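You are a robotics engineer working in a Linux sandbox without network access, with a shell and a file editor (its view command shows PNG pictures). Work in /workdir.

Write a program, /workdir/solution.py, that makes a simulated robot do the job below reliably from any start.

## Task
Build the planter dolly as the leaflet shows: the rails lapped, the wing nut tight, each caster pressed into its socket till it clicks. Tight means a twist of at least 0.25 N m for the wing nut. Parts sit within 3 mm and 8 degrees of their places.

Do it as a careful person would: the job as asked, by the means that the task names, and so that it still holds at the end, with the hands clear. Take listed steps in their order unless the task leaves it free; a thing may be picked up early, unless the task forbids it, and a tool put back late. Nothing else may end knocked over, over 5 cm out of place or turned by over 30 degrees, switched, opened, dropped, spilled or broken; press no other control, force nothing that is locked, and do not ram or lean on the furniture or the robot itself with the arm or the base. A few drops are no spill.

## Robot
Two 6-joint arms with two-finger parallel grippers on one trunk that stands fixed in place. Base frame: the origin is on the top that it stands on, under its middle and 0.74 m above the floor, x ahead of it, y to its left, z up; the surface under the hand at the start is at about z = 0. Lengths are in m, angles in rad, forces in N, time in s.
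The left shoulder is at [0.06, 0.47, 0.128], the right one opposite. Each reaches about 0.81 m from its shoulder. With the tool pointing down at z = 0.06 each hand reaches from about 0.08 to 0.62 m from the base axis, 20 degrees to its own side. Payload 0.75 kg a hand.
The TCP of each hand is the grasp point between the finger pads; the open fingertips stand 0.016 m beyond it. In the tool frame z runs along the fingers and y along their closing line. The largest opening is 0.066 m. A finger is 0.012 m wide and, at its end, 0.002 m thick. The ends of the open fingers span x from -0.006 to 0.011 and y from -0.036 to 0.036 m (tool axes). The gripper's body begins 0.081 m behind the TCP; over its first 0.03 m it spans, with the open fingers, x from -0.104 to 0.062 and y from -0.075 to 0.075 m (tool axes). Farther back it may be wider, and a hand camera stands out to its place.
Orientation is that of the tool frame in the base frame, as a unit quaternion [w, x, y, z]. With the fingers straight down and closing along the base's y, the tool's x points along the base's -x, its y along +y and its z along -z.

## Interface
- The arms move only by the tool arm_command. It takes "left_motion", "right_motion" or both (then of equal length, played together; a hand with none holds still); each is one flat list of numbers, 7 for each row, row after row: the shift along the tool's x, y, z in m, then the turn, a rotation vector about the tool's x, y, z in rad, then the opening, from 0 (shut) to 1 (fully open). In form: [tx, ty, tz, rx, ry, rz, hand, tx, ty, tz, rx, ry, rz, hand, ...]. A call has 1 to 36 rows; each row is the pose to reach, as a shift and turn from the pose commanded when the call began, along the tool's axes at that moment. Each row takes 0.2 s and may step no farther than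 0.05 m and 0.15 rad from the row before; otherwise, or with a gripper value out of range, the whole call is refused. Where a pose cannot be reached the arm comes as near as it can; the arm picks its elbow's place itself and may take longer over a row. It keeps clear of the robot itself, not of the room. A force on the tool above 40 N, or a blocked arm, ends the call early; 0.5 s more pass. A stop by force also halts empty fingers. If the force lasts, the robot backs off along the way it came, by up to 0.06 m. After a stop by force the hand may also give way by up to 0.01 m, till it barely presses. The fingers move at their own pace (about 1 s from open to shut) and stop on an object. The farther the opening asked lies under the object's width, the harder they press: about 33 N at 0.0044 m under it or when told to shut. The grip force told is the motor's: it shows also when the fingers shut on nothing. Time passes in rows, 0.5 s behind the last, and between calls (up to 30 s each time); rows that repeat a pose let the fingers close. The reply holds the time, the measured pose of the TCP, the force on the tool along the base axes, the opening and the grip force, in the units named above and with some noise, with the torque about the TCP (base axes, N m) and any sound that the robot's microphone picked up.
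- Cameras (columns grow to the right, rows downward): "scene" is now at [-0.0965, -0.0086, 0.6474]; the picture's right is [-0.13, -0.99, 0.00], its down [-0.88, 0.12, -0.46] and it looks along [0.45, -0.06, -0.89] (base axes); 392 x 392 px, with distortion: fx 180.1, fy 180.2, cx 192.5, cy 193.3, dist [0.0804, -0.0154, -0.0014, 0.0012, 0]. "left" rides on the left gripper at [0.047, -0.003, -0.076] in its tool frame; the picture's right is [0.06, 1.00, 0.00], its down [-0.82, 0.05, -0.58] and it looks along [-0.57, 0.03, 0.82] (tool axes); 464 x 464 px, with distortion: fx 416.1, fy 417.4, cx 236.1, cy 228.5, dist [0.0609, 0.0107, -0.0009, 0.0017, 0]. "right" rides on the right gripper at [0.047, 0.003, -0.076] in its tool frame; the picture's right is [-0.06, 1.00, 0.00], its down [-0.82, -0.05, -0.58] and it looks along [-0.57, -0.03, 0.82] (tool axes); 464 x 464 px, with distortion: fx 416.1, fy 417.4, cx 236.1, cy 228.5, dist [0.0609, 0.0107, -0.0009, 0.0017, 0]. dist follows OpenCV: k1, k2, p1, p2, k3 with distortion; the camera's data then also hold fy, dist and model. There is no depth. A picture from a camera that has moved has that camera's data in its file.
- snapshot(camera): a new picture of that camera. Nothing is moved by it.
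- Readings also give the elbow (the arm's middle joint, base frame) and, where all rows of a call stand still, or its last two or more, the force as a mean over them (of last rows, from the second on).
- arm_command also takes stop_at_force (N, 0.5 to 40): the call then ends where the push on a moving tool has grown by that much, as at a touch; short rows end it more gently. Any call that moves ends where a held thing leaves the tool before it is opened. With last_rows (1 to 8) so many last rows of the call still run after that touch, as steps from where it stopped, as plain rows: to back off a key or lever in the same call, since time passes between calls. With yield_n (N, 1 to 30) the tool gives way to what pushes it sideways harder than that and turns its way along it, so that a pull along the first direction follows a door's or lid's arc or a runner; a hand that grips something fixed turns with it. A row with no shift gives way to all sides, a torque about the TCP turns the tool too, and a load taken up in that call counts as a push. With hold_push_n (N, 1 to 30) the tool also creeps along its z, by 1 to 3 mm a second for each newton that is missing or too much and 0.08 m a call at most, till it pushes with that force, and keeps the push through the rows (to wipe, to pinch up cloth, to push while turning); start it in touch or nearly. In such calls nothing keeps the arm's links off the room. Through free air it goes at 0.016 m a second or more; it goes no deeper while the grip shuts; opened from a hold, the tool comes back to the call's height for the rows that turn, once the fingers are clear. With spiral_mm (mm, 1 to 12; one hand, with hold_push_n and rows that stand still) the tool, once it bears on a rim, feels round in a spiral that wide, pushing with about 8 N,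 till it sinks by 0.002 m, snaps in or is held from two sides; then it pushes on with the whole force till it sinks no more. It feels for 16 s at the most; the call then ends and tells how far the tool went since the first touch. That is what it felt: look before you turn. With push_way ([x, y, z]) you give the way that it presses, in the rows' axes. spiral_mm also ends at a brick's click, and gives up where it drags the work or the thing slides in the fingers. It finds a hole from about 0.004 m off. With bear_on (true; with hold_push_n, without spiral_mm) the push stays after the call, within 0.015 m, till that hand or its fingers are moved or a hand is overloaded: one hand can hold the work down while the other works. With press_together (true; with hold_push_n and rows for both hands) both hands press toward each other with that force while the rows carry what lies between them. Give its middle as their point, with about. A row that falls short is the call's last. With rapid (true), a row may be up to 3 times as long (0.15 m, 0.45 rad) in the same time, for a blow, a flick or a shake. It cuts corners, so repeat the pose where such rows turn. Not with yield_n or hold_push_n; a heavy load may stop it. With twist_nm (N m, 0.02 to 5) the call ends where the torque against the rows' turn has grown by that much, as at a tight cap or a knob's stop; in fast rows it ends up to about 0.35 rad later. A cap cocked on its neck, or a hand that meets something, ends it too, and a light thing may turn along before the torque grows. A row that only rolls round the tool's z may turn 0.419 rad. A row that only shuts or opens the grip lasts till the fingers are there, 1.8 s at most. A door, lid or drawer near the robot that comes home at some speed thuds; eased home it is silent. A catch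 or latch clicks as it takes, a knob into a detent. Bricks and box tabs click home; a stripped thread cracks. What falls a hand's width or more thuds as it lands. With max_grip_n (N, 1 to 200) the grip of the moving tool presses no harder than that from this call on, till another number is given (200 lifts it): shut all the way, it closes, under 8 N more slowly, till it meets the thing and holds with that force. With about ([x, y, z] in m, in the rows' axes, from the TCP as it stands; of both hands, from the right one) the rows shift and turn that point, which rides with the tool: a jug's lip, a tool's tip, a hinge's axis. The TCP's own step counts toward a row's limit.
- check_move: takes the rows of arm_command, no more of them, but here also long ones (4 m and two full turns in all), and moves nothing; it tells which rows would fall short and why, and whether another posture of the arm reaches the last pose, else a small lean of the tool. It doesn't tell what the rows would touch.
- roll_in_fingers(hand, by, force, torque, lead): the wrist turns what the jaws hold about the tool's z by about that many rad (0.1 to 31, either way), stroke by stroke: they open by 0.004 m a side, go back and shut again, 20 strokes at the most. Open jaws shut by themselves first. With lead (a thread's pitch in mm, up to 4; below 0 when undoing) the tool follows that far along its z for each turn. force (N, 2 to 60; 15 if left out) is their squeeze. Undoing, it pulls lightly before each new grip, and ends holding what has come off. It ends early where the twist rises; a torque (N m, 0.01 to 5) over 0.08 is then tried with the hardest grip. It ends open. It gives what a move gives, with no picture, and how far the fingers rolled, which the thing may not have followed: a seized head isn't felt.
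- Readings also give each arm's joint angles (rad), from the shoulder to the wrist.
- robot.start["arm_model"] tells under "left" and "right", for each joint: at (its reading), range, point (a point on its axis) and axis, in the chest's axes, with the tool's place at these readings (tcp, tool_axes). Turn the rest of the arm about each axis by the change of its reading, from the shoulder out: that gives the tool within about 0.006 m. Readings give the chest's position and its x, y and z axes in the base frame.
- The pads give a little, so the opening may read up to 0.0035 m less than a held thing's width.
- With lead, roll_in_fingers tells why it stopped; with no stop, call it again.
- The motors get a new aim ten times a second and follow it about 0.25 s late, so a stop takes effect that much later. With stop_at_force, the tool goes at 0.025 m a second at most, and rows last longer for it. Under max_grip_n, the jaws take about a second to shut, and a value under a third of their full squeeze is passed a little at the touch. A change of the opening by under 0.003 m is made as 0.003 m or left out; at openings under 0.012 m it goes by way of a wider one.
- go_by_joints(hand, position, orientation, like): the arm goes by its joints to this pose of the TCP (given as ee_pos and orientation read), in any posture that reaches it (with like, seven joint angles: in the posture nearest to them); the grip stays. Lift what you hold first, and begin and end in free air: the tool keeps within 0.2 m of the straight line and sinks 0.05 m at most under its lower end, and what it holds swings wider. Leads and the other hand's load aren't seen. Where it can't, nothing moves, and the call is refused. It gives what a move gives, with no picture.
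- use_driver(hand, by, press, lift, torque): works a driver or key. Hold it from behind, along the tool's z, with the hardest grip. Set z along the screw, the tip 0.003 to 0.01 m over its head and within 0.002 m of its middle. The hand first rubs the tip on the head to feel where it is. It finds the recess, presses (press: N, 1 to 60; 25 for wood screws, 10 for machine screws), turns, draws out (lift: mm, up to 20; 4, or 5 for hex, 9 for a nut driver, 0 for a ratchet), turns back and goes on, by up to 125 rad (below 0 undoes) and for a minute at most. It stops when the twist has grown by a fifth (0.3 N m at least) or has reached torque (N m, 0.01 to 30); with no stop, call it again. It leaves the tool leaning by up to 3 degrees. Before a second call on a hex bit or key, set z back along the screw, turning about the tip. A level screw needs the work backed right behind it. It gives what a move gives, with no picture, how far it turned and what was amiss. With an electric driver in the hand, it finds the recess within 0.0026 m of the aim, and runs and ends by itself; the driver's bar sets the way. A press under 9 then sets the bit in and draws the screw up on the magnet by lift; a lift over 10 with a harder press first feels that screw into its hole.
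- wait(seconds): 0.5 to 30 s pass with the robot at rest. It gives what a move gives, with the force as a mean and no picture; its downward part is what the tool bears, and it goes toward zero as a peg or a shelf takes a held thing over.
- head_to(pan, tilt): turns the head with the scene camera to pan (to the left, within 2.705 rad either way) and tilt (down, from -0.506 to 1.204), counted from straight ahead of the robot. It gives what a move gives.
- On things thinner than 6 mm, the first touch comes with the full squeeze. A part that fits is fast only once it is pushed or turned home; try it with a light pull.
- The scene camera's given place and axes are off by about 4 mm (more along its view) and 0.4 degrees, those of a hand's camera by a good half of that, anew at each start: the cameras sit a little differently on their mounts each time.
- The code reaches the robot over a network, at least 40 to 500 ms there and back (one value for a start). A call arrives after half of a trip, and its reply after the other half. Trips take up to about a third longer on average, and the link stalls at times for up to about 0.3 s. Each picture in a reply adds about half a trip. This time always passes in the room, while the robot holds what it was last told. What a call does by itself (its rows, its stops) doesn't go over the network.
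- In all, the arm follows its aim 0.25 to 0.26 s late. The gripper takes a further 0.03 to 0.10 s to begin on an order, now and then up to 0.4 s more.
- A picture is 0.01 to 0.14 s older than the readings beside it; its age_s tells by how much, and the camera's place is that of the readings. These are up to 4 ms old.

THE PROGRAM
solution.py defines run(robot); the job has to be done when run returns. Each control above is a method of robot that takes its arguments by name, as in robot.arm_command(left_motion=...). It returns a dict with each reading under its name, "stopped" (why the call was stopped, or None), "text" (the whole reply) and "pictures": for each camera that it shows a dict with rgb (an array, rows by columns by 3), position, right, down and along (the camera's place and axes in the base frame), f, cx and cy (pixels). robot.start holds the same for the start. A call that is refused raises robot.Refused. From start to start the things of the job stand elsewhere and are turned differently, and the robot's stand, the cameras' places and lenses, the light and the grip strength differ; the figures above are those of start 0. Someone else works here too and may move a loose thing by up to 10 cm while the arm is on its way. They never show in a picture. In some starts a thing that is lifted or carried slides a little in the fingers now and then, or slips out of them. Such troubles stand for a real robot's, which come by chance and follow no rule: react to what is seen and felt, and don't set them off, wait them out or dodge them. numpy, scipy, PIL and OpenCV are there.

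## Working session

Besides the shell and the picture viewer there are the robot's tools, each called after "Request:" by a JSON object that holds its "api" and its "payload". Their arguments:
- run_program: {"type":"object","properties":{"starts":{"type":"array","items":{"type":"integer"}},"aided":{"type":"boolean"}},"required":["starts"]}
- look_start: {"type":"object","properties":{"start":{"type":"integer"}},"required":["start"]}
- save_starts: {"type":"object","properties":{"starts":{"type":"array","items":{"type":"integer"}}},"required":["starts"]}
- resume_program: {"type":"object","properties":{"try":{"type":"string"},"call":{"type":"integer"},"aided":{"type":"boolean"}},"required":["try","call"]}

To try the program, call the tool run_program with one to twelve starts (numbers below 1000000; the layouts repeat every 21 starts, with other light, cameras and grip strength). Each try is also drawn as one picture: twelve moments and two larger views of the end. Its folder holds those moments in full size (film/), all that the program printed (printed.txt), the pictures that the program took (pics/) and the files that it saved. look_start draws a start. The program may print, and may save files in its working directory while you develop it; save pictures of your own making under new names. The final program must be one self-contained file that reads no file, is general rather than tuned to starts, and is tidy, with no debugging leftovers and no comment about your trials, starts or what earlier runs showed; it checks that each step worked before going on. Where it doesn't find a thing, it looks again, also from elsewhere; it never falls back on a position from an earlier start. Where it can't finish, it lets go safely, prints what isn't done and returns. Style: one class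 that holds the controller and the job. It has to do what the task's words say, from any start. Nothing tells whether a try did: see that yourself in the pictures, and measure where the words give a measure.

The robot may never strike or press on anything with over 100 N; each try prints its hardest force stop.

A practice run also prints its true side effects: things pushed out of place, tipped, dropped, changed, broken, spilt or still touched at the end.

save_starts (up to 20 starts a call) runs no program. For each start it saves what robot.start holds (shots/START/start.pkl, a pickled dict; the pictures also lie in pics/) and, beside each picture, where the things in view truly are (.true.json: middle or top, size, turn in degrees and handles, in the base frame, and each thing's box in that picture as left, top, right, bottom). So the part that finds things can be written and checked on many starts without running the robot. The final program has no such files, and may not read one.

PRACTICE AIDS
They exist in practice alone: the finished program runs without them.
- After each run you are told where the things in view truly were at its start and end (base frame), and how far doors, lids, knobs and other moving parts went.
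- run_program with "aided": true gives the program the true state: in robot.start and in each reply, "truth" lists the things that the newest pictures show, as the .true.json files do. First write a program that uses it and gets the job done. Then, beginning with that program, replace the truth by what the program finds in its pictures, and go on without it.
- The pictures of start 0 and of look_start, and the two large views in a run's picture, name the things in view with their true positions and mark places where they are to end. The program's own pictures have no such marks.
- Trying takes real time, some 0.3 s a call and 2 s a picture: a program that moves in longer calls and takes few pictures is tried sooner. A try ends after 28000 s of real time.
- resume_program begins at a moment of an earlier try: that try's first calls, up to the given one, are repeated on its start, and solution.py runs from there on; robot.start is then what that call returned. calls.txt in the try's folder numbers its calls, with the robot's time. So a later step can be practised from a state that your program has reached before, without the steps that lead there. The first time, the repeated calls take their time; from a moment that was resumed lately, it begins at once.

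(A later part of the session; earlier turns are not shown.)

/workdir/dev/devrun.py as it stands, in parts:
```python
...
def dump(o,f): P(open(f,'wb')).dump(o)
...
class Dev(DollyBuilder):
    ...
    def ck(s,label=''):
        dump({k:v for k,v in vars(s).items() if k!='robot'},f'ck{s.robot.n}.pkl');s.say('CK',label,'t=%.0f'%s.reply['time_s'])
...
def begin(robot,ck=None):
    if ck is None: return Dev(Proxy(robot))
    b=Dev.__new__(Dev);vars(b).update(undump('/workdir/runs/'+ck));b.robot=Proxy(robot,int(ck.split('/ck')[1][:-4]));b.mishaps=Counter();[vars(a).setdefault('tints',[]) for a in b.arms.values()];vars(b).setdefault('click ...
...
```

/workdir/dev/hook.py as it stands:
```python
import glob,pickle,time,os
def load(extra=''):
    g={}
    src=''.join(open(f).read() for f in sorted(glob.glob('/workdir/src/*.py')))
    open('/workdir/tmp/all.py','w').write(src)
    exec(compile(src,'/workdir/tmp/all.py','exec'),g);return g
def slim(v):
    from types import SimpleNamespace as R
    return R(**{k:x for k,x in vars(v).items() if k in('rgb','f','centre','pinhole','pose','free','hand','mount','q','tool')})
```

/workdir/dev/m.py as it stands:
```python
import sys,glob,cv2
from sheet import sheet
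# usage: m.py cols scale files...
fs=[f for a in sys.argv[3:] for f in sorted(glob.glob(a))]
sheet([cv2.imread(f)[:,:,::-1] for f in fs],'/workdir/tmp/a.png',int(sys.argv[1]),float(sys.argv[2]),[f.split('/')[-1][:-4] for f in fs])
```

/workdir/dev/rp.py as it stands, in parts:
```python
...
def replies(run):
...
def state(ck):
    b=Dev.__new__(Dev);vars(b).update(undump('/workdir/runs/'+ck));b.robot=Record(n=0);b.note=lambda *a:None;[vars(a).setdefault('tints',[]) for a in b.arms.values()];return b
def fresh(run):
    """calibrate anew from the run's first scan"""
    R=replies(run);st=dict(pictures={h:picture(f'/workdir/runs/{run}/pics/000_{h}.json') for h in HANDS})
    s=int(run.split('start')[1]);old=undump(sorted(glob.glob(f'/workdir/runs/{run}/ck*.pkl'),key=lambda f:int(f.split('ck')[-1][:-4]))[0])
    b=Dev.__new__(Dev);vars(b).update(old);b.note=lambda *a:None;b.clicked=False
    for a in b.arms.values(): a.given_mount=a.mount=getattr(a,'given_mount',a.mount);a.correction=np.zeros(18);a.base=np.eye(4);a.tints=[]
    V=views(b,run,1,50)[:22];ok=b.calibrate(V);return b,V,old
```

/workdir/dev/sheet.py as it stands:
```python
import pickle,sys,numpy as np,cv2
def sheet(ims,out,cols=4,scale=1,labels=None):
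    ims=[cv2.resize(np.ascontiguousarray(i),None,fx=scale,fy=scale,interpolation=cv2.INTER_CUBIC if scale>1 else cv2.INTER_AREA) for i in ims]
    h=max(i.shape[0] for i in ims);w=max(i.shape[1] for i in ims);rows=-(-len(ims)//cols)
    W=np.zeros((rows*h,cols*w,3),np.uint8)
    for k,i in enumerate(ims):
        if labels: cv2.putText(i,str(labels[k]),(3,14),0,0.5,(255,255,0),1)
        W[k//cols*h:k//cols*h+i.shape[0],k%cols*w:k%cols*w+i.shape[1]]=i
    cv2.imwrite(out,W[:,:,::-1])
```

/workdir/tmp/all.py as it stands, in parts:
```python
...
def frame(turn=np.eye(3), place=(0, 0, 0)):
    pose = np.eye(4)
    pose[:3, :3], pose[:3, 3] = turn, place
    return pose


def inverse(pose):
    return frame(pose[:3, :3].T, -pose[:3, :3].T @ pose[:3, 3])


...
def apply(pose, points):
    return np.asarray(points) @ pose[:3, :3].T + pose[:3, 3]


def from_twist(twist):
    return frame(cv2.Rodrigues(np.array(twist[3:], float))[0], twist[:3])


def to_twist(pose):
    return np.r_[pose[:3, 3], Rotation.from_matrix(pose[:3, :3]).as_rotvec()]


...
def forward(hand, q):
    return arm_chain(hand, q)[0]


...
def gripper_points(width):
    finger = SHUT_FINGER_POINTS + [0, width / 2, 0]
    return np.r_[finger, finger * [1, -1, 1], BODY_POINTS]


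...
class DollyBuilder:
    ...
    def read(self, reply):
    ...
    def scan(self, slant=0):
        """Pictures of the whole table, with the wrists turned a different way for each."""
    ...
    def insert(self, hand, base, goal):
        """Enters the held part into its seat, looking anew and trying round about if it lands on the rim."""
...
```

Request:
{"api": "run_program", "payload": {"starts": [12], "aided": true}}

```text
start 12: the program ran to its end; ended at 138 s after 69 calls; force stops 0; side effects: none; picture: runs/042_start12/film.png
truly, at the start (base frame, m): bolt rail middle [0.419, 0.108, 0.02], turned 33.0 degrees; cross rail middle [0.083, 0.224, 0.013], turned -109.0 degrees; caster socket middle [0.377, 0.276, 0.016], turned -17.0 degrees; caster socket middle [0.354, 0.422, 0.016], turned -70.0 degrees; caster socket middle [0.397, 0.373, 0.016], turned 10.0 degrees; caster socket middle [0.455, 0.539, 0.016], turned -80.0 degrees; wing nut middle [0.244, 0.005, 0.009], turned -51.0 degrees; stem caster middle [0.098, -0.083, 0.013], turned 180.0 degrees; stem caster middle [0.112, 0.015, 0.013], turned -72.0 degrees; stem caster middle [0.287, -0.292, 0.013], turned 17.0 degrees; stem caster middle [0.425, -0.113, 0.013], turned 135.0 degrees; caster block middle [0.32, -0.155, 0.018], turned -90.0 degrees; caster block middle [0.215, -0.115, 0.018], turned -90.0 degrees; socket block middle [0.28, 0.425, 0.013], turned -90.0 degrees; leaflet middle [0.699, 0.125, 0.133], turned -90.0 degrees
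truly, at the end (base frame, m): bolt rail middle [0.419, 0.108, 0.02], turned 33.0 degrees; cross rail middle [0.083, 0.224, 0.013], turned -109.0 degrees; caster socket middle [0.377, 0.276, 0.016], turned -17.0 degrees; caster socket middle [0.354, 0.422, 0.016], turned -70.0 degrees; caster socket middle [0.397, 0.373, 0.016], turned 10.0 degrees; caster socket middle [0.455, 0.539, 0.016], turned -80.0 degrees; wing nut middle [0.244, 0.005, 0.009], turned -51.0 degrees; stem caster middle [0.098, -0.083, 0.013], turned 180.0 degrees; stem caster middle [0.112, 0.015, 0.013], turned -72.0 degrees; stem caster middle [0.287, -0.292, 0.013], turned 17.0 degrees; stem caster middle [0.425, -0.113, 0.013], turned 135.0 degrees; socket block middle [0.28, 0.425, 0.013], turned -90.0 degrees; caster block middle [0.215, -0.115, 0.018], turned -90.0 degrees; caster block middle [0.32, -0.155, 0.018], turned -90.0 degrees; leaflet middle [0.699, 0.125, 0.133], turned -90.0 degrees
{'stopped': None, 'text': 'taken', 'taken': '', 'truth': [{'name': 'bolt rail', 'centre': [0.419, 0.108, 0.02], 'size': [0.3, 0.045, 0.04], 'yaw': 33.0, 'tilt': 0, 'foot_top_z': [0.0, 0.04]}, {'name': 'cross rail', 'centre': [0.083, 0.224, 0.013], 'size': [0.3, 0.045, 0.026], 'yaw': -109.0, 'tilt': 0, 'foot_top_z': [0.0, 0.026]}, {'name': 'caster socket', 'centre': [0.377, 0.276, 0.016], 'size': [0.024, 0.023, 0.031], 'yaw': -17.0, 'tilt': 0, 'foot_top_z': [0.0, 0.031]}, {'name': 'caster socket', 'centre': [0.354, 0.422, 0.016], 'size': [0.024, 0.023, 0.031], 'yaw': -70.0, 'tilt': 0, 'foot_top_z': [0.0, 0.031]}, {'name': 'caster socket', 'centre': [0.397, 0.373, 0.016], 'size': [0.024, 0.023, 0.031], 'yaw': 10.0, 'tilt': 0, 'foot_top_z': [0.0, 0.031]}, {'name': 'caster socket', 'centre': [0.455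, 0.539, 0.016], 'size': [0.024, 0.023, 0.031], 'yaw': -80.0, 'tilt': 0, 'foot_top_z': [0.0, 0.031]}, {'name': 'wing nut', 'centre': [0.244, 0.005, 0.009], 'size': [0.041, 0.017, 0.023], 'yaw': -51.0, 'tilt': 90, 'foot_top_z': [0.0, 0.017]}, {'name': 'stem caster', 'centre': [0.098, -0.083, 0.013], 'size': [0.048, 0.027, 0.084], 'yaw': 180.0, 'tilt': 91, 'foot_top_z': [-0.001, 0.028]}, {'name': 'stem caster', 'centre': [0.112, 0.015, 0.013], 'size': [0.048, 0.027, 0.084], 'yaw': -72.0, 'tilt': 91, 'foot_top_z': [-0.001, 0.028]}, {'name': 'stem caster', 'centre': [0.287, -0.292, 0.013], 'size': [0.048, 0.027, 0.084], 'yaw': 17.0, 'tilt': 91, 'foot_top_z': [-0.001, 0.028]}, {'name': 'stem caster', 'centre': [0.425, -0.113, 0.013], 'size': [0.048, 0.027, 0.084], 'yaw': 135.0, 'tilt': 91, 'foot_top_z': [-0.001, 0.028]}, {'name': 'socket block', 'centre': [0.28, 0.425, 0.013], 'size': [0.199, 0.044, 0.026], 'yaw': -90.0, 'tilt': 0, 'foot_top_z': [0.0, 0.026]}], 'pic': {'position': array([0.36, 0.51, 0.32]), 'right': array([-0.07,  1.  ,  0.01]), 'down': array([0.88, 0.05, 0.47]), 'along': array([ 0.47,  0.04, -0.88]), 'f': 416.1, 'cx': 236.1, 'cy': 228.5, 'fy': 417.4, 'dist': array([ 0.06,  0.01, -0.  ,  0.  ,  0.  ]), 'model': 'radial', 'age_s': 0.044}}
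```

```bash
cd /workdir; cat > dev/g11.py <<'E'
from rp import *
from scipy.optimize import least_squares
L=pickle.load(open('/workdir/runs/042_start12/snaps.pkl','rb'))
def P(d):
    u,_,v=np.linalg.svd(np.array([d['right'],d['down'],d['along']]).T);return frame(u@v,d['position'])
for h,before,a,c in L:
    A,C=P(a['pic']),P(c['pic'])
    print(h,np.r_[(C-A)[:3,3],to_twist(C@inverse(A))[3:]]*1000,a['pic']['age_s'],c['pic']['age_s'],list(before.keys())[-3:], 'pic' in before)
E
cd dev; python3 g11.py; grep -c . ../runs/042_start12/calls.txt; head -12 ../runs/042_start12/calls.txt; ls ../runs/042_start12/pics | head
```

```text
left [ 0.1   0.    0.1   0.01 -0.34  0.05] 0.044 0.037 ['chest axes', 'head pan, tilt', 'truth'] False
left [ 0.1   0.1   0.1   0.42 -0.42  0.05] 0.04 0.034 ['chest axes', 'head pan, tilt', 'truth'] False
left [-0.1  -0.3   0.1  -0.26 -2.39 -1.41] 0.05 0.043 ['chest axes', 'head pan, tilt', 'truth'] False
left [ 0.    0.   -0.1  -0.17  0.35  0.07] 0.05 0.043 ['chest axes', 'head pan, tilt', 'truth'] False
left [ 0.   -0.1   0.1  -0.15 -0.04 -0.21] 0.036 0.03 ['chest axes', 'head pan, tilt', 'truth'] False
left [-0.1   0.   -0.1   0.09 -0.02  0.08] 0.056 0.049 ['chest axes', 'head pan, tilt', 'truth'] False
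left [ 0.1  -0.1   0.1  -0.18 -0.59 -0.18] 0.033 0.036 ['chest axes', 'head pan, tilt', 'truth'] False
left [-0.1  -0.1   0.1  -0.13 -0.17 -0.16] 0.049 0.042 ['chest axes', 'head pan, tilt', 'truth'] False
left [-0.1   0.    0.    0.31  0.15 -0.13] 0.025 0.052 ['chest axes', 'head pan, tilt', 'truth'] False
left [ 0.   -0.1  -0.2   0.33  0.03 -0.17] 0.025 0.042 ['chest axes', 'head pan, tilt', 'truth'] False
left [ 0.1   0.    0.2  -0.53 -0.18  0.02] 0.038 0.032 ['chest axes', 'head pan, tilt', 'truth'] False
right [ 0.1   0.    0.1  -0.1  -0.33  0.11] 0.024 0.051 ['chest axes', 'head pan, tilt', 'truth'] False
right [ 0.1  -0.1   0.2  -0.32 -0.5  -0.02] 0.03 0.024 ['chest axes', 'head pan, tilt', 'truth'] False
right [ 0.    0.1   0.    0.06  0.03 -0.  ] 0.047 0.04 ['chest axes', 'head pan, tilt', 'truth'] False
right [-0.1   0.1  -0.1   0.39  0.2  -0.06] 0.053 0.047 ['chest axes', 'head pan, tilt', 'truth'] False
right [-0.1   0.    0.1   0.33 -0.08  0.11] 0.026 0.053 ['chest axes', 'head pan, tilt', 'truth'] False
right [ 0.1   0.    0.1   0.23 -0.64 -0.12] 0.023 0.049 ['chest axes', 'head pan, tilt', 'truth'] False
right [ 0.    0.1   0.1   0.06 -0.31  0.08] 0.043 0.036 ['chest axes', 'head pan, tilt', 'truth'] False
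right [-0.1   0.   -0.3   1.56  2.51  1.08] 0.029 0.046 ['chest axes', 'head pan, tilt', 'truth'] False
right [ 0.   -0.2   0.    0.2  -0.21  0.82] 0.052 0.046 ['chest axes', 'head pan, tilt', 'truth'] False
right [ 0.    0.   -0.2  -0.48  0.14  0.14] 0.052 0.046 ['chest axes', 'head pan, tilt', 'truth'] False
right [-0.1   0.1   0.2   0.55 -0.28  0.14] 0.042 0.035 ['chest axes', 'head pan, tilt', 'truth'] False
69
1 5.7 s arm_command
2 8.5 s arm_command
3 8.9 s snapshot
4 9.6 s snapshot
5 12.5 s arm_command
6 13.0 s snapshot
7 13.6 s snapshot
8 17.1 s arm_command
9 17.6 s snapshot
10 18.2 s snapshot
11 25.8 s arm_command
12 26.2 s snapshot
000_left.json
000_left.png
000_right.json
000_right.png
000_scene.json
000_scene.png
004_left.json
004_left.png
005_left.json
005_left.png
```

```bash
cd /workdir; cat > solution.py <<'E'
import sys; sys.path.insert(0,'/workdir/dev')
from devrun import *
def run(robot):
    b=begin(robot);L=[]
    real=b.robot.snapshot
    def snap(camera):
        before=b.reply;r=real(camera=camera);r2=b.robot.wait(seconds=0.5)
        def strip(x): 
            y={k:v for k,v in x.items() if k not in('pictures','truth')}
            if camera in (x.get('pictures') or {}): y['pic']={k:v for k,v in x['pictures'][camera].items() if k!='rgb'}
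            return y
        L.append((camera,strip(before),strip(r),strip(r2)));return r
    b.robot.snapshot=snap
    b.scan();b.scan(1)
    pickle.dump(L,open('snaps.pkl','wb'))
E
cat > dev/g11.py <<'E'
from rp import *
from scipy.optimize import least_squares
L=pickle.load(open('/workdir/runs/043_start12/snaps.pkl','rb'))
def P(d):
    u,_,v=np.linalg.svd(np.array([d['right'],d['down'],d['along']]).T);return frame(u@v,d['position'])
b=state('039_start12/'+sorted(glob.glob('/workdir/runs/039_start12/ck*.pkl'))[0].split('/')[-1])
D={(h,k):[] for h in HANDS for k in (0,1)}
for h,before,a,c in L:
    b.read(before);q0=b.arms[h].q;b.read(c);q1=b.arms[h].q
    print(h,(q1-q0)*1000,(forward(h,q1)-forward(h,q0))[:3,3]*1000)
    D[h,0].append((forward(h,q0),P(a['pic'])));D[h,1].append((forward(h,q1),P(a['pic'])))
for (h,k),d in D.items():
    g=b.arms[h].given_mount
    def res(x):
        o=[]
        for T,C in d:
            P=T@g@from_twist(x[:6]);P=frame(from_twist(x[6:])[:3,:3]@P[:3,:3],P[:3,3]+x[6:9])
            o.append(np.r_[(C-P)[:3,3],to_twist(C@inverse(P))[3:]*.2])
        return np.array(o).ravel()*1000
    s=least_squares(res,np.zeros(12),loss='soft_l1',f_scale=.3);r=s.fun.reshape(-1,6)*[1,1,1,5,5,5]
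    print(h,k,'mount',(g@from_twist(s.x[:6]))[:3,3]*1000,'W',s.x[6:]*1000,'sd',r.std(0),'max',np.abs(r).max(0))
E
```

```text
(no output)
```

Request:
{"api": "run_program", "payload": {"starts": [12], "aided": true}}

```text
start 12: the program crashed; ended at 257 s after 109 calls; force stops 1, the hardest at 54 N; side effects: none; picture: runs/043_start12/film.png
truly, at the start (base frame, m): bolt rail middle [0.419, 0.108, 0.02], turned 33.0 degrees; cross rail middle [0.083, 0.224, 0.013], turned -109.0 degrees; caster socket middle [0.377, 0.276, 0.016], turned -17.0 degrees; caster socket middle [0.354, 0.422, 0.016], turned -70.0 degrees; caster socket middle [0.397, 0.373, 0.016], turned 10.0 degrees; caster socket middle [0.455, 0.539, 0.016], turned -80.0 degrees; wing nut middle [0.244, 0.005, 0.009], turned -51.0 degrees; stem caster middle [0.098, -0.083, 0.013], turned 180.0 degrees; stem caster middle [0.112, 0.015, 0.013], turned -72.0 degrees; stem caster middle [0.287, -0.292, 0.013], turned 17.0 degrees; stem caster middle [0.425, -0.113, 0.013], turned 135.0 degrees; caster block middle [0.32, -0.155, 0.018], turned -90.0 degrees; caster block middle [0.215, -0.115, 0.018], turned -90.0 degrees; socket block middle [0.28, 0.425, 0.013], turned -90.0 degrees; leaflet middle [0.699, 0.125, 0.133], turned -90.0 degrees
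truly, at the end (base frame, m): bolt rail middle [0.419, 0.108, 0.02], turned 33.0 degrees; cross rail middle [0.083, 0.224, 0.013], turned -109.0 degrees; caster socket middle [0.377, 0.276, 0.016], turned -17.0 degrees; caster socket middle [0.354, 0.422, 0.016], turned -70.0 degrees; caster socket middle [0.397, 0.373, 0.016], turned 10.0 degrees; caster socket middle [0.455, 0.539, 0.016], turned -80.0 degrees; wing nut middle [0.244, 0.005, 0.009], turned -51.0 degrees; stem caster middle [0.098, -0.083, 0.013], turned 180.0 degrees; stem caster middle [0.112, 0.015, 0.013], turned -72.0 degrees; stem caster middle [0.287, -0.292, 0.013], turned 17.0 degrees; stem caster middle [0.425, -0.113, 0.013], turned 135.0 degrees; socket block middle [0.28, 0.425, 0.013], turned -90.0 degrees
Traceback (most recent call last):
  File "solution.py", line 14, in run
    b.scan();b.scan(1)
             ~~~~~~^^^
  File "/workdir/tmp/all.py", line 1215, in scan
    self.travel(hand, q)
    ~~~~~~~~~~~^^^^^^^^^
  File "/workdir/tmp/all.py", line 1147, in travel
    self.go(hand, goal)
    ~~~~~~~^^^^^^^^^^^^
  File "/workdir/tmp/all.py", line 1154, in go
    raise RuntimeError(f'the {hand} arm was stopped on its way')
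RuntimeError: the right arm was stopped on its way
```

```bash
cd /workdir/dev; python3 g11.py
```

```text
Traceback (most recent call last):
  File "/workdir/dev/g11.py", line 3, in <module>
    L=pickle.load(open('/workdir/runs/043_start12/snaps.pkl','rb'))
                  ~~~~^^^^^^^^^^^^^^^^^^^^^^^^^^^^^^^^^^^^^^^^^^^^
FileNotFoundError: [Errno 2] No such file or directory: '/workdir/runs/043_start12/snaps.pkl'
```

```bash
cd /workdir; tail -48 runs/043_start12/replies.txt; tail -5 runs/043_start12/calls.txt
```

```text
head pan, tilt: [0.15, 0.983]
#108 wait [] {'seconds': 0.5}
time_s: 254.4
left_ee_pos: [0.2756, 0.6196, 0.245]
left_orientation: [0.002, -0.302, 0.953, 0.002]
left_contact_force: [4.4, 3.0, 1.7]
left_mean force: [4.34, 2.49, 1.51]
left_moment: [0.04, -0.1, 0.03]
left_width: 0.0659
left_grip_force: 0.1
left_joint angles: [-0.606, -0.321, 0.0, 1.848, -0.002, 1.611, 0.007]
left_elbow: [0.029, 0.4478, 0.4311]
right_ee_pos: [0.4792, -0.5793, 0.2979]
right_orientation: [-0.132, -0.604, 0.781, -0.091]
right_contact_force: [-12.6, 1.6, -8.1]
right_mean force: [-12.76, 1.06, -8.42]
right_moment: [0.04, -0.2, 0.14]
right_width: 0.0659
right_grip_force: 0.0
right_joint angles: [-0.112, 0.344, 0.0, 0.897, -0.34, 1.944, -1.546]
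right_elbow: [0.2159, -0.4869, 0.3899]
chest position: [0.0002, 0.0, 0.128]
chest axes: [[1.0, 0.0, 0.0], [0.0, 1.0, 0.0], [0.0, 0.0, 1.0]]
head pan, tilt: [0.15, 0.983]
#109 arm_command [8] {}
time_s: 257.2
left_ee_pos: [0.2752, 0.6197, 0.2447]
left_orientation: [0.001, -0.302, 0.953, 0.003]
left_contact_force: [-0.4, -0.5, -2.0]
left_moment: [0.02, -0.12, -0.03]
left_width: 0.0659
left_grip_force: 0.0
left_joint angles: [-0.606, -0.321, 0.0, 1.848, -0.005, 1.611, 0.007]
left_elbow: [0.0281, 0.4481, 0.4308]
right_ee_pos: [0.454, -0.7153, 0.2902]
right_orientation: [0.035, 0.742, -0.669, 0.034]
right_contact_force: [8.8, -4.3, 7.0]
right_moment: [0.1, 0.11, -0.1]
right_width: 0.0659
right_grip_force: 0.0
right_joint angles: [-0.52, 0.41, 0.0, 0.787, -0.089, 1.892, -2.225]
right_elbow: [0.211, -0.5571, 0.3789]
right joints allow a turn about the tool's z of: [5.236, -0.698]
chest position: [0.0002, -0.0001, 0.128]
chest axes: [[1.0, -0.0001, 0.0], [0.0001, 1.0, 0.0], [0.0, 0.0, 1.0]]
head pan, tilt: [0.15, 0.983]
stops so far: 1, the hardest at 54 N
stopped in row 8 (right hand): the force on the tool passed its limit at 54 N (the readings are from after the stop); the commanded pose is now the measured one
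105 248.0 s arm_command
106 252.3 s arm_command
107 252.8 s snapshot
108 254.4 s wait
109 257.2 s arm_command
```

View /workdir/runs/043_start12/film.png

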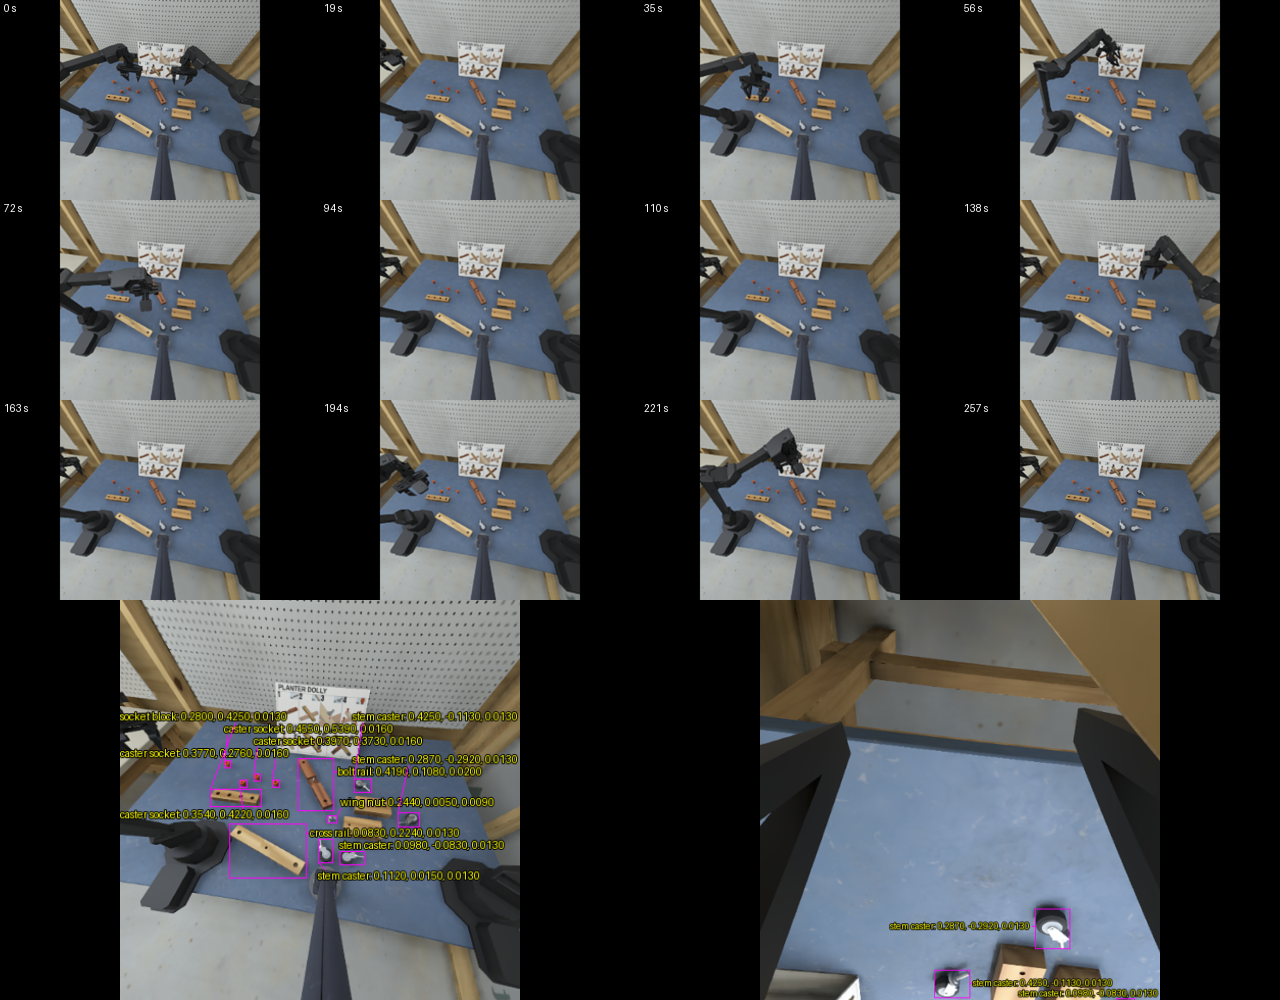

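```bash
cd /workdir; ls runs/043_start12/film | tail -5; ls runs/043_start12/pics | tail -6; ls shots; python3 dev/m.py 4 1 shots/{0,1,2,3,4,5,6,7,8,9,10,11}/pics/000_scene.png
```

```text
07_138s.png
08_163s.png
09_194s.png
10_221s.png
11_257s.png
124_left.json
124_left.png
129_left.json
129_left.png
134_right.json
134_right.png
0
1
10
11
12
13
14
15
16
17
18
19
2
3
4
5
6
7
8
9
```

View /workdir/tmp/a.png

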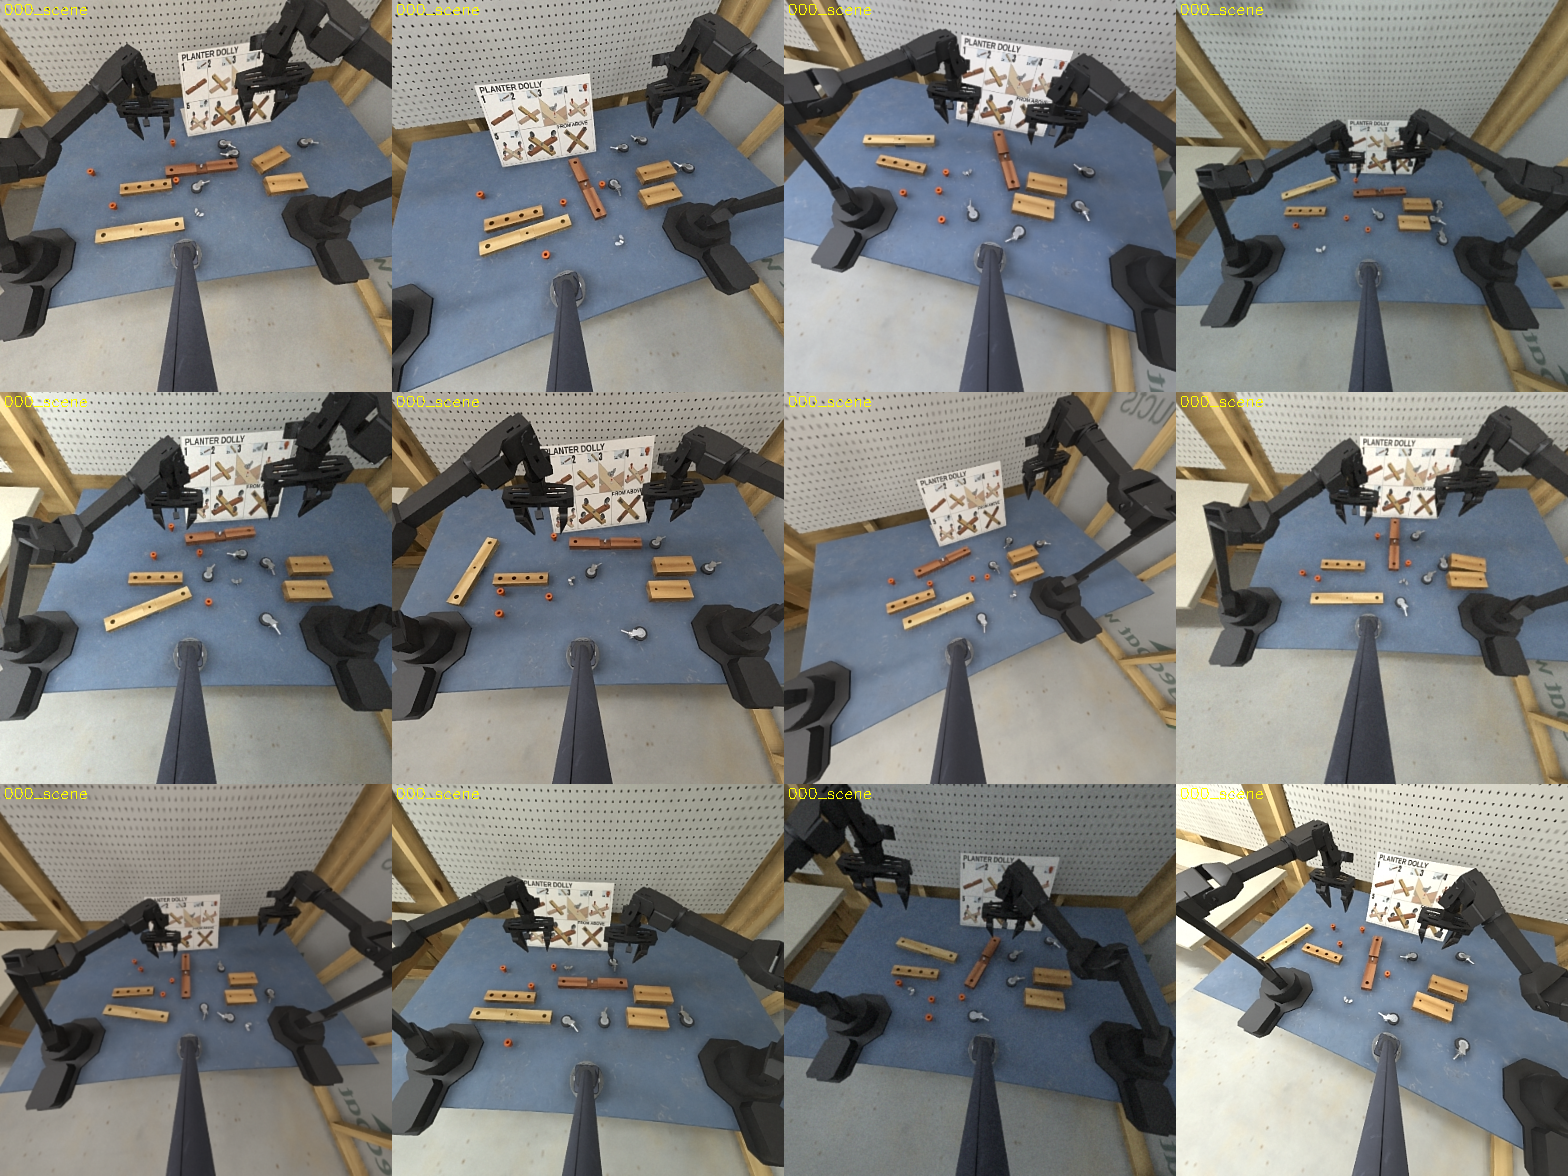

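```bash
cd /workdir; cat > dev/h1.py <<'E'
from rp import *
pts=gripper_points(.066)
q=np.delete([-0.52, 0.41, 0.0, 0.787, -0.089, 1.892, -2.225],2);P=apply(forward('right',q),pts);k=P[:,1].argmin();print('at stop',P[k],pts[k],P[:,0].max())
for run in sorted(glob.glob('/workdir/runs/03[0-9]_*')):
    run=run.split('/')[-1]
    try: R=replies(run);ck=sorted(glob.glob(f'/workdir/runs/{run}/ck*.pkl'))[0];b=state(ck[14:])
    except Exception as e: continue
    out=[]
    for h in HANDS:
        best=None;bx=0
        for n,r in R.items():
            if h+'_joint angles' not in r: continue
            P=apply(forward(h,np.delete(r[h+'_joint angles'],2)*READING_SIGN[h]),pts);k=(P[:,1]*SIDE[h]).argmax();bx=max(bx,P[:,0].max())
            if best is None or P[k,1]*SIDE[h]>best[1][1]*SIDE[h]: best=(n,P[k])
        out.append((best,round(bx,3)))
    print(run,b.area[:,1],*out)
E
cd dev; python3 h1.py; cd ..; python3 dev/m.py 3 1 runs/043_start12/pics/{134_right,0{59,64,69,74,79}_right}.png 2>&1 | tail -1; ls runs/043_start12/pics/*right.png
```

```text
at stop [ 0.45 -0.78  0.36] [ 0.07  0.02 -0.07] 0.5381289651298682
030_start0 [-0.76  0.76] ((337, array([0.35, 0.73, 0.37])), np.float64(0.389)) ((445, array([ 0.36, -0.72,  0.37])), np.float64(0.563))
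032_start0 [-0.76  0.76] ((542, array([0.35, 0.72, 0.37])), np.float64(0.51)) ((524, array([ 0.37, -0.72,  0.37])), np.float64(0.513))
033_start1 [-0.76  0.76] ((594, array([0.43, 0.85, 0.36])), np.float64(0.629)) ((732, array([ 0.42, -0.85,  0.36])), np.float64(0.643))
033_start2 [-0.58  0.76] ((348, array([0.36, 0.8 , 0.32])), np.float64(0.572)) ((28, array([ 0.36, -0.75,  0.34])), np.float64(0.629))
034_start1 [-0.76  0.76] ((685, array([0.43, 0.85, 0.36])), np.float64(0.629)) ((709, array([ 0.42, -0.85,  0.36])), np.float64(0.642))
035_start2 [-0.58  0.76] ((1018, array([0.36, 0.8 , 0.31])), np.float64(0.57)) ((28, array([ 0.36, -0.75,  0.34])), np.float64(0.628))
035_start3 [-0.68  0.72] ((4, array([0.36, 0.8 , 0.3 ])), np.float64(0.576)) ((28, array([ 0.36, -0.75,  0.34])), np.float64(0.632))
035_start4 [-0.76  0.52] ((907, array([0.42, 0.85, 0.36])), np.float64(0.622)) ((931, array([ 0.46, -0.81,  0.31])), np.float64(0.659))
035_start5 [-0.76  0.62] ((610, array([0.36, 0.8 , 0.31])), np.float64(0.6)) ((28, array([ 0.36, -0.75,  0.34])), np.float64(0.632))
035_start6 [-0.76  0.52] ((51, array([0.46, 0.81, 0.32])), np.float64(0.571)) ((76, array([ 0.46, -0.82,  0.32])), np.float64(0.632))
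035_start7 [-0.76  0.52] ((184, array([0.37, 0.81, 0.31])), np.float64(0.573)) ((268, array([ 0.36, -0.75,  0.34])), np.float64(0.629))
036_start5 [-0.76  0.62] ((329, array([0.36, 0.72, 0.36])), np.float64(0.394)) ((330, array([ 0.36, -0.72,  0.36])), np.float64(0.4))
037_start1 [-0.76  0.52] ((4, array([0.37, 0.8 , 0.3 ])), np.float64(0.563)) ((575, array([ 0.11, -0.76,  0.2 ])), np.float64(0.625))
037_start2 [-0.58  0.76] ((155, array([0.36, 0.8 , 0.31])), np.float64(0.562)) ((28, array([ 0.36, -0.75,  0.34])), np.float64(0.643))
037_start3 [-0.68  0.72] ((562, array([0.37, 0.8 , 0.3 ])), np.float64(0.594)) ((28, array([ 0.36, -0.75,  0.34])), np.float64(0.648))
037_start4 [-0.76  0.52] ((4, array([0.37, 0.8 , 0.3 ])), np.float64(0.571)) ((28, array([ 0.36, -0.75,  0.34])), np.float64(0.633))
037_start6 [-0.76  0.52] ((4, array([0.37, 0.8 , 0.31])), np.float64(0.57)) ((28, array([ 0.36, -0.75,  0.34])), np.float64(0.635))
037_start7 [-0.76  0.52] ((1089, array([0.36, 0.81, 0.31])), np.float64(0.572)) ((1062, array([ 0.36, -0.75,  0.34])), np.float64(0.631))
038_start3 [-0.68  0.72] ((4, array([0.36, 0.8 , 0.3 ])), np.float64(0.574)) ((28, array([ 0.36, -0.75,  0.34])), np.float64(0.63))
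038_start4 [-0.76  0.52] ((326, array([0.37, 0.8 , 0.31])), np.float64(0.568)) ((28, array([ 0.36, -0.75,  0.34])), np.float64(0.629))
038_start7 [-0.76  0.52] ((4, array([0.36, 0.8 , 0.3 ])), np.float64(0.571)) ((28, array([ 0.36, -0.75,  0.34])), np.float64(0.583))
038_start9 [-0.68  0.72] ((4, array([0.37, 0.8 , 0.3 ])), np.float64(0.569)) ((79, array([ 0.41, -0.75,  0.37])), np.float64(0.632))
039_start11 [-0.58  0.76] ((405, array([0.34, 0.82, 0.36])), np.float64(0.597)) ((429, array([ 0.35, -0.75,  0.34])), np.float64(0.625))
039_start12 [-0.57  0.76] ((4, array([0.36, 0.8 , 0.31])), np.float64(0.564)) ((658, array([ 0.06, -0.75,  0.36])), np.float64(0.64))
039_start15 [-0.72  0.68] ((4, array([0.37, 0.8 , 0.3 ])), np.float64(0.582)) ((28, array([ 0.36, -0.75,  0.34])), np.float64(0.586))
039_start4 [-0.76  0.52] ((4, array([0.37, 0.8 , 0.3 ])), np.float64(0.616)) ((28, array([ 0.36, -0.75,  0.34])), np.float64(0.583))
039_start6 [-0.76  0.52] ((51, array([0.46, 0.81, 0.32])), np.float64(0.565)) ((665, array([ 0.28, -0.87,  0.22])), np.float64(0.591))
039_start9 [-0.68  0.72] ((4, array([0.37, 0.8 , 0.3 ])), np.float64(0.588)) ((28, array([ 0.36, -0.75,  0.34])), np.float64(0.63))
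runs/043_start12/pics/000_right.png
runs/043_start12/pics/050_right.png
runs/043_start12/pics/054_right.png
runs/043_start12/pics/058_right.png
runs/043_start12/pics/062_right.png
runs/043_start12/pics/066_right.png
runs/043_start12/pics/069_right.png
runs/043_start12/pics/073_right.png
runs/043_start12/pics/077_right.png
runs/043_start12/pics/080_right.png
runs/043_start12/pics/084_right.png
runs/043_start12/pics/087_right.png
runs/043_start12/pics/134_right.png
```

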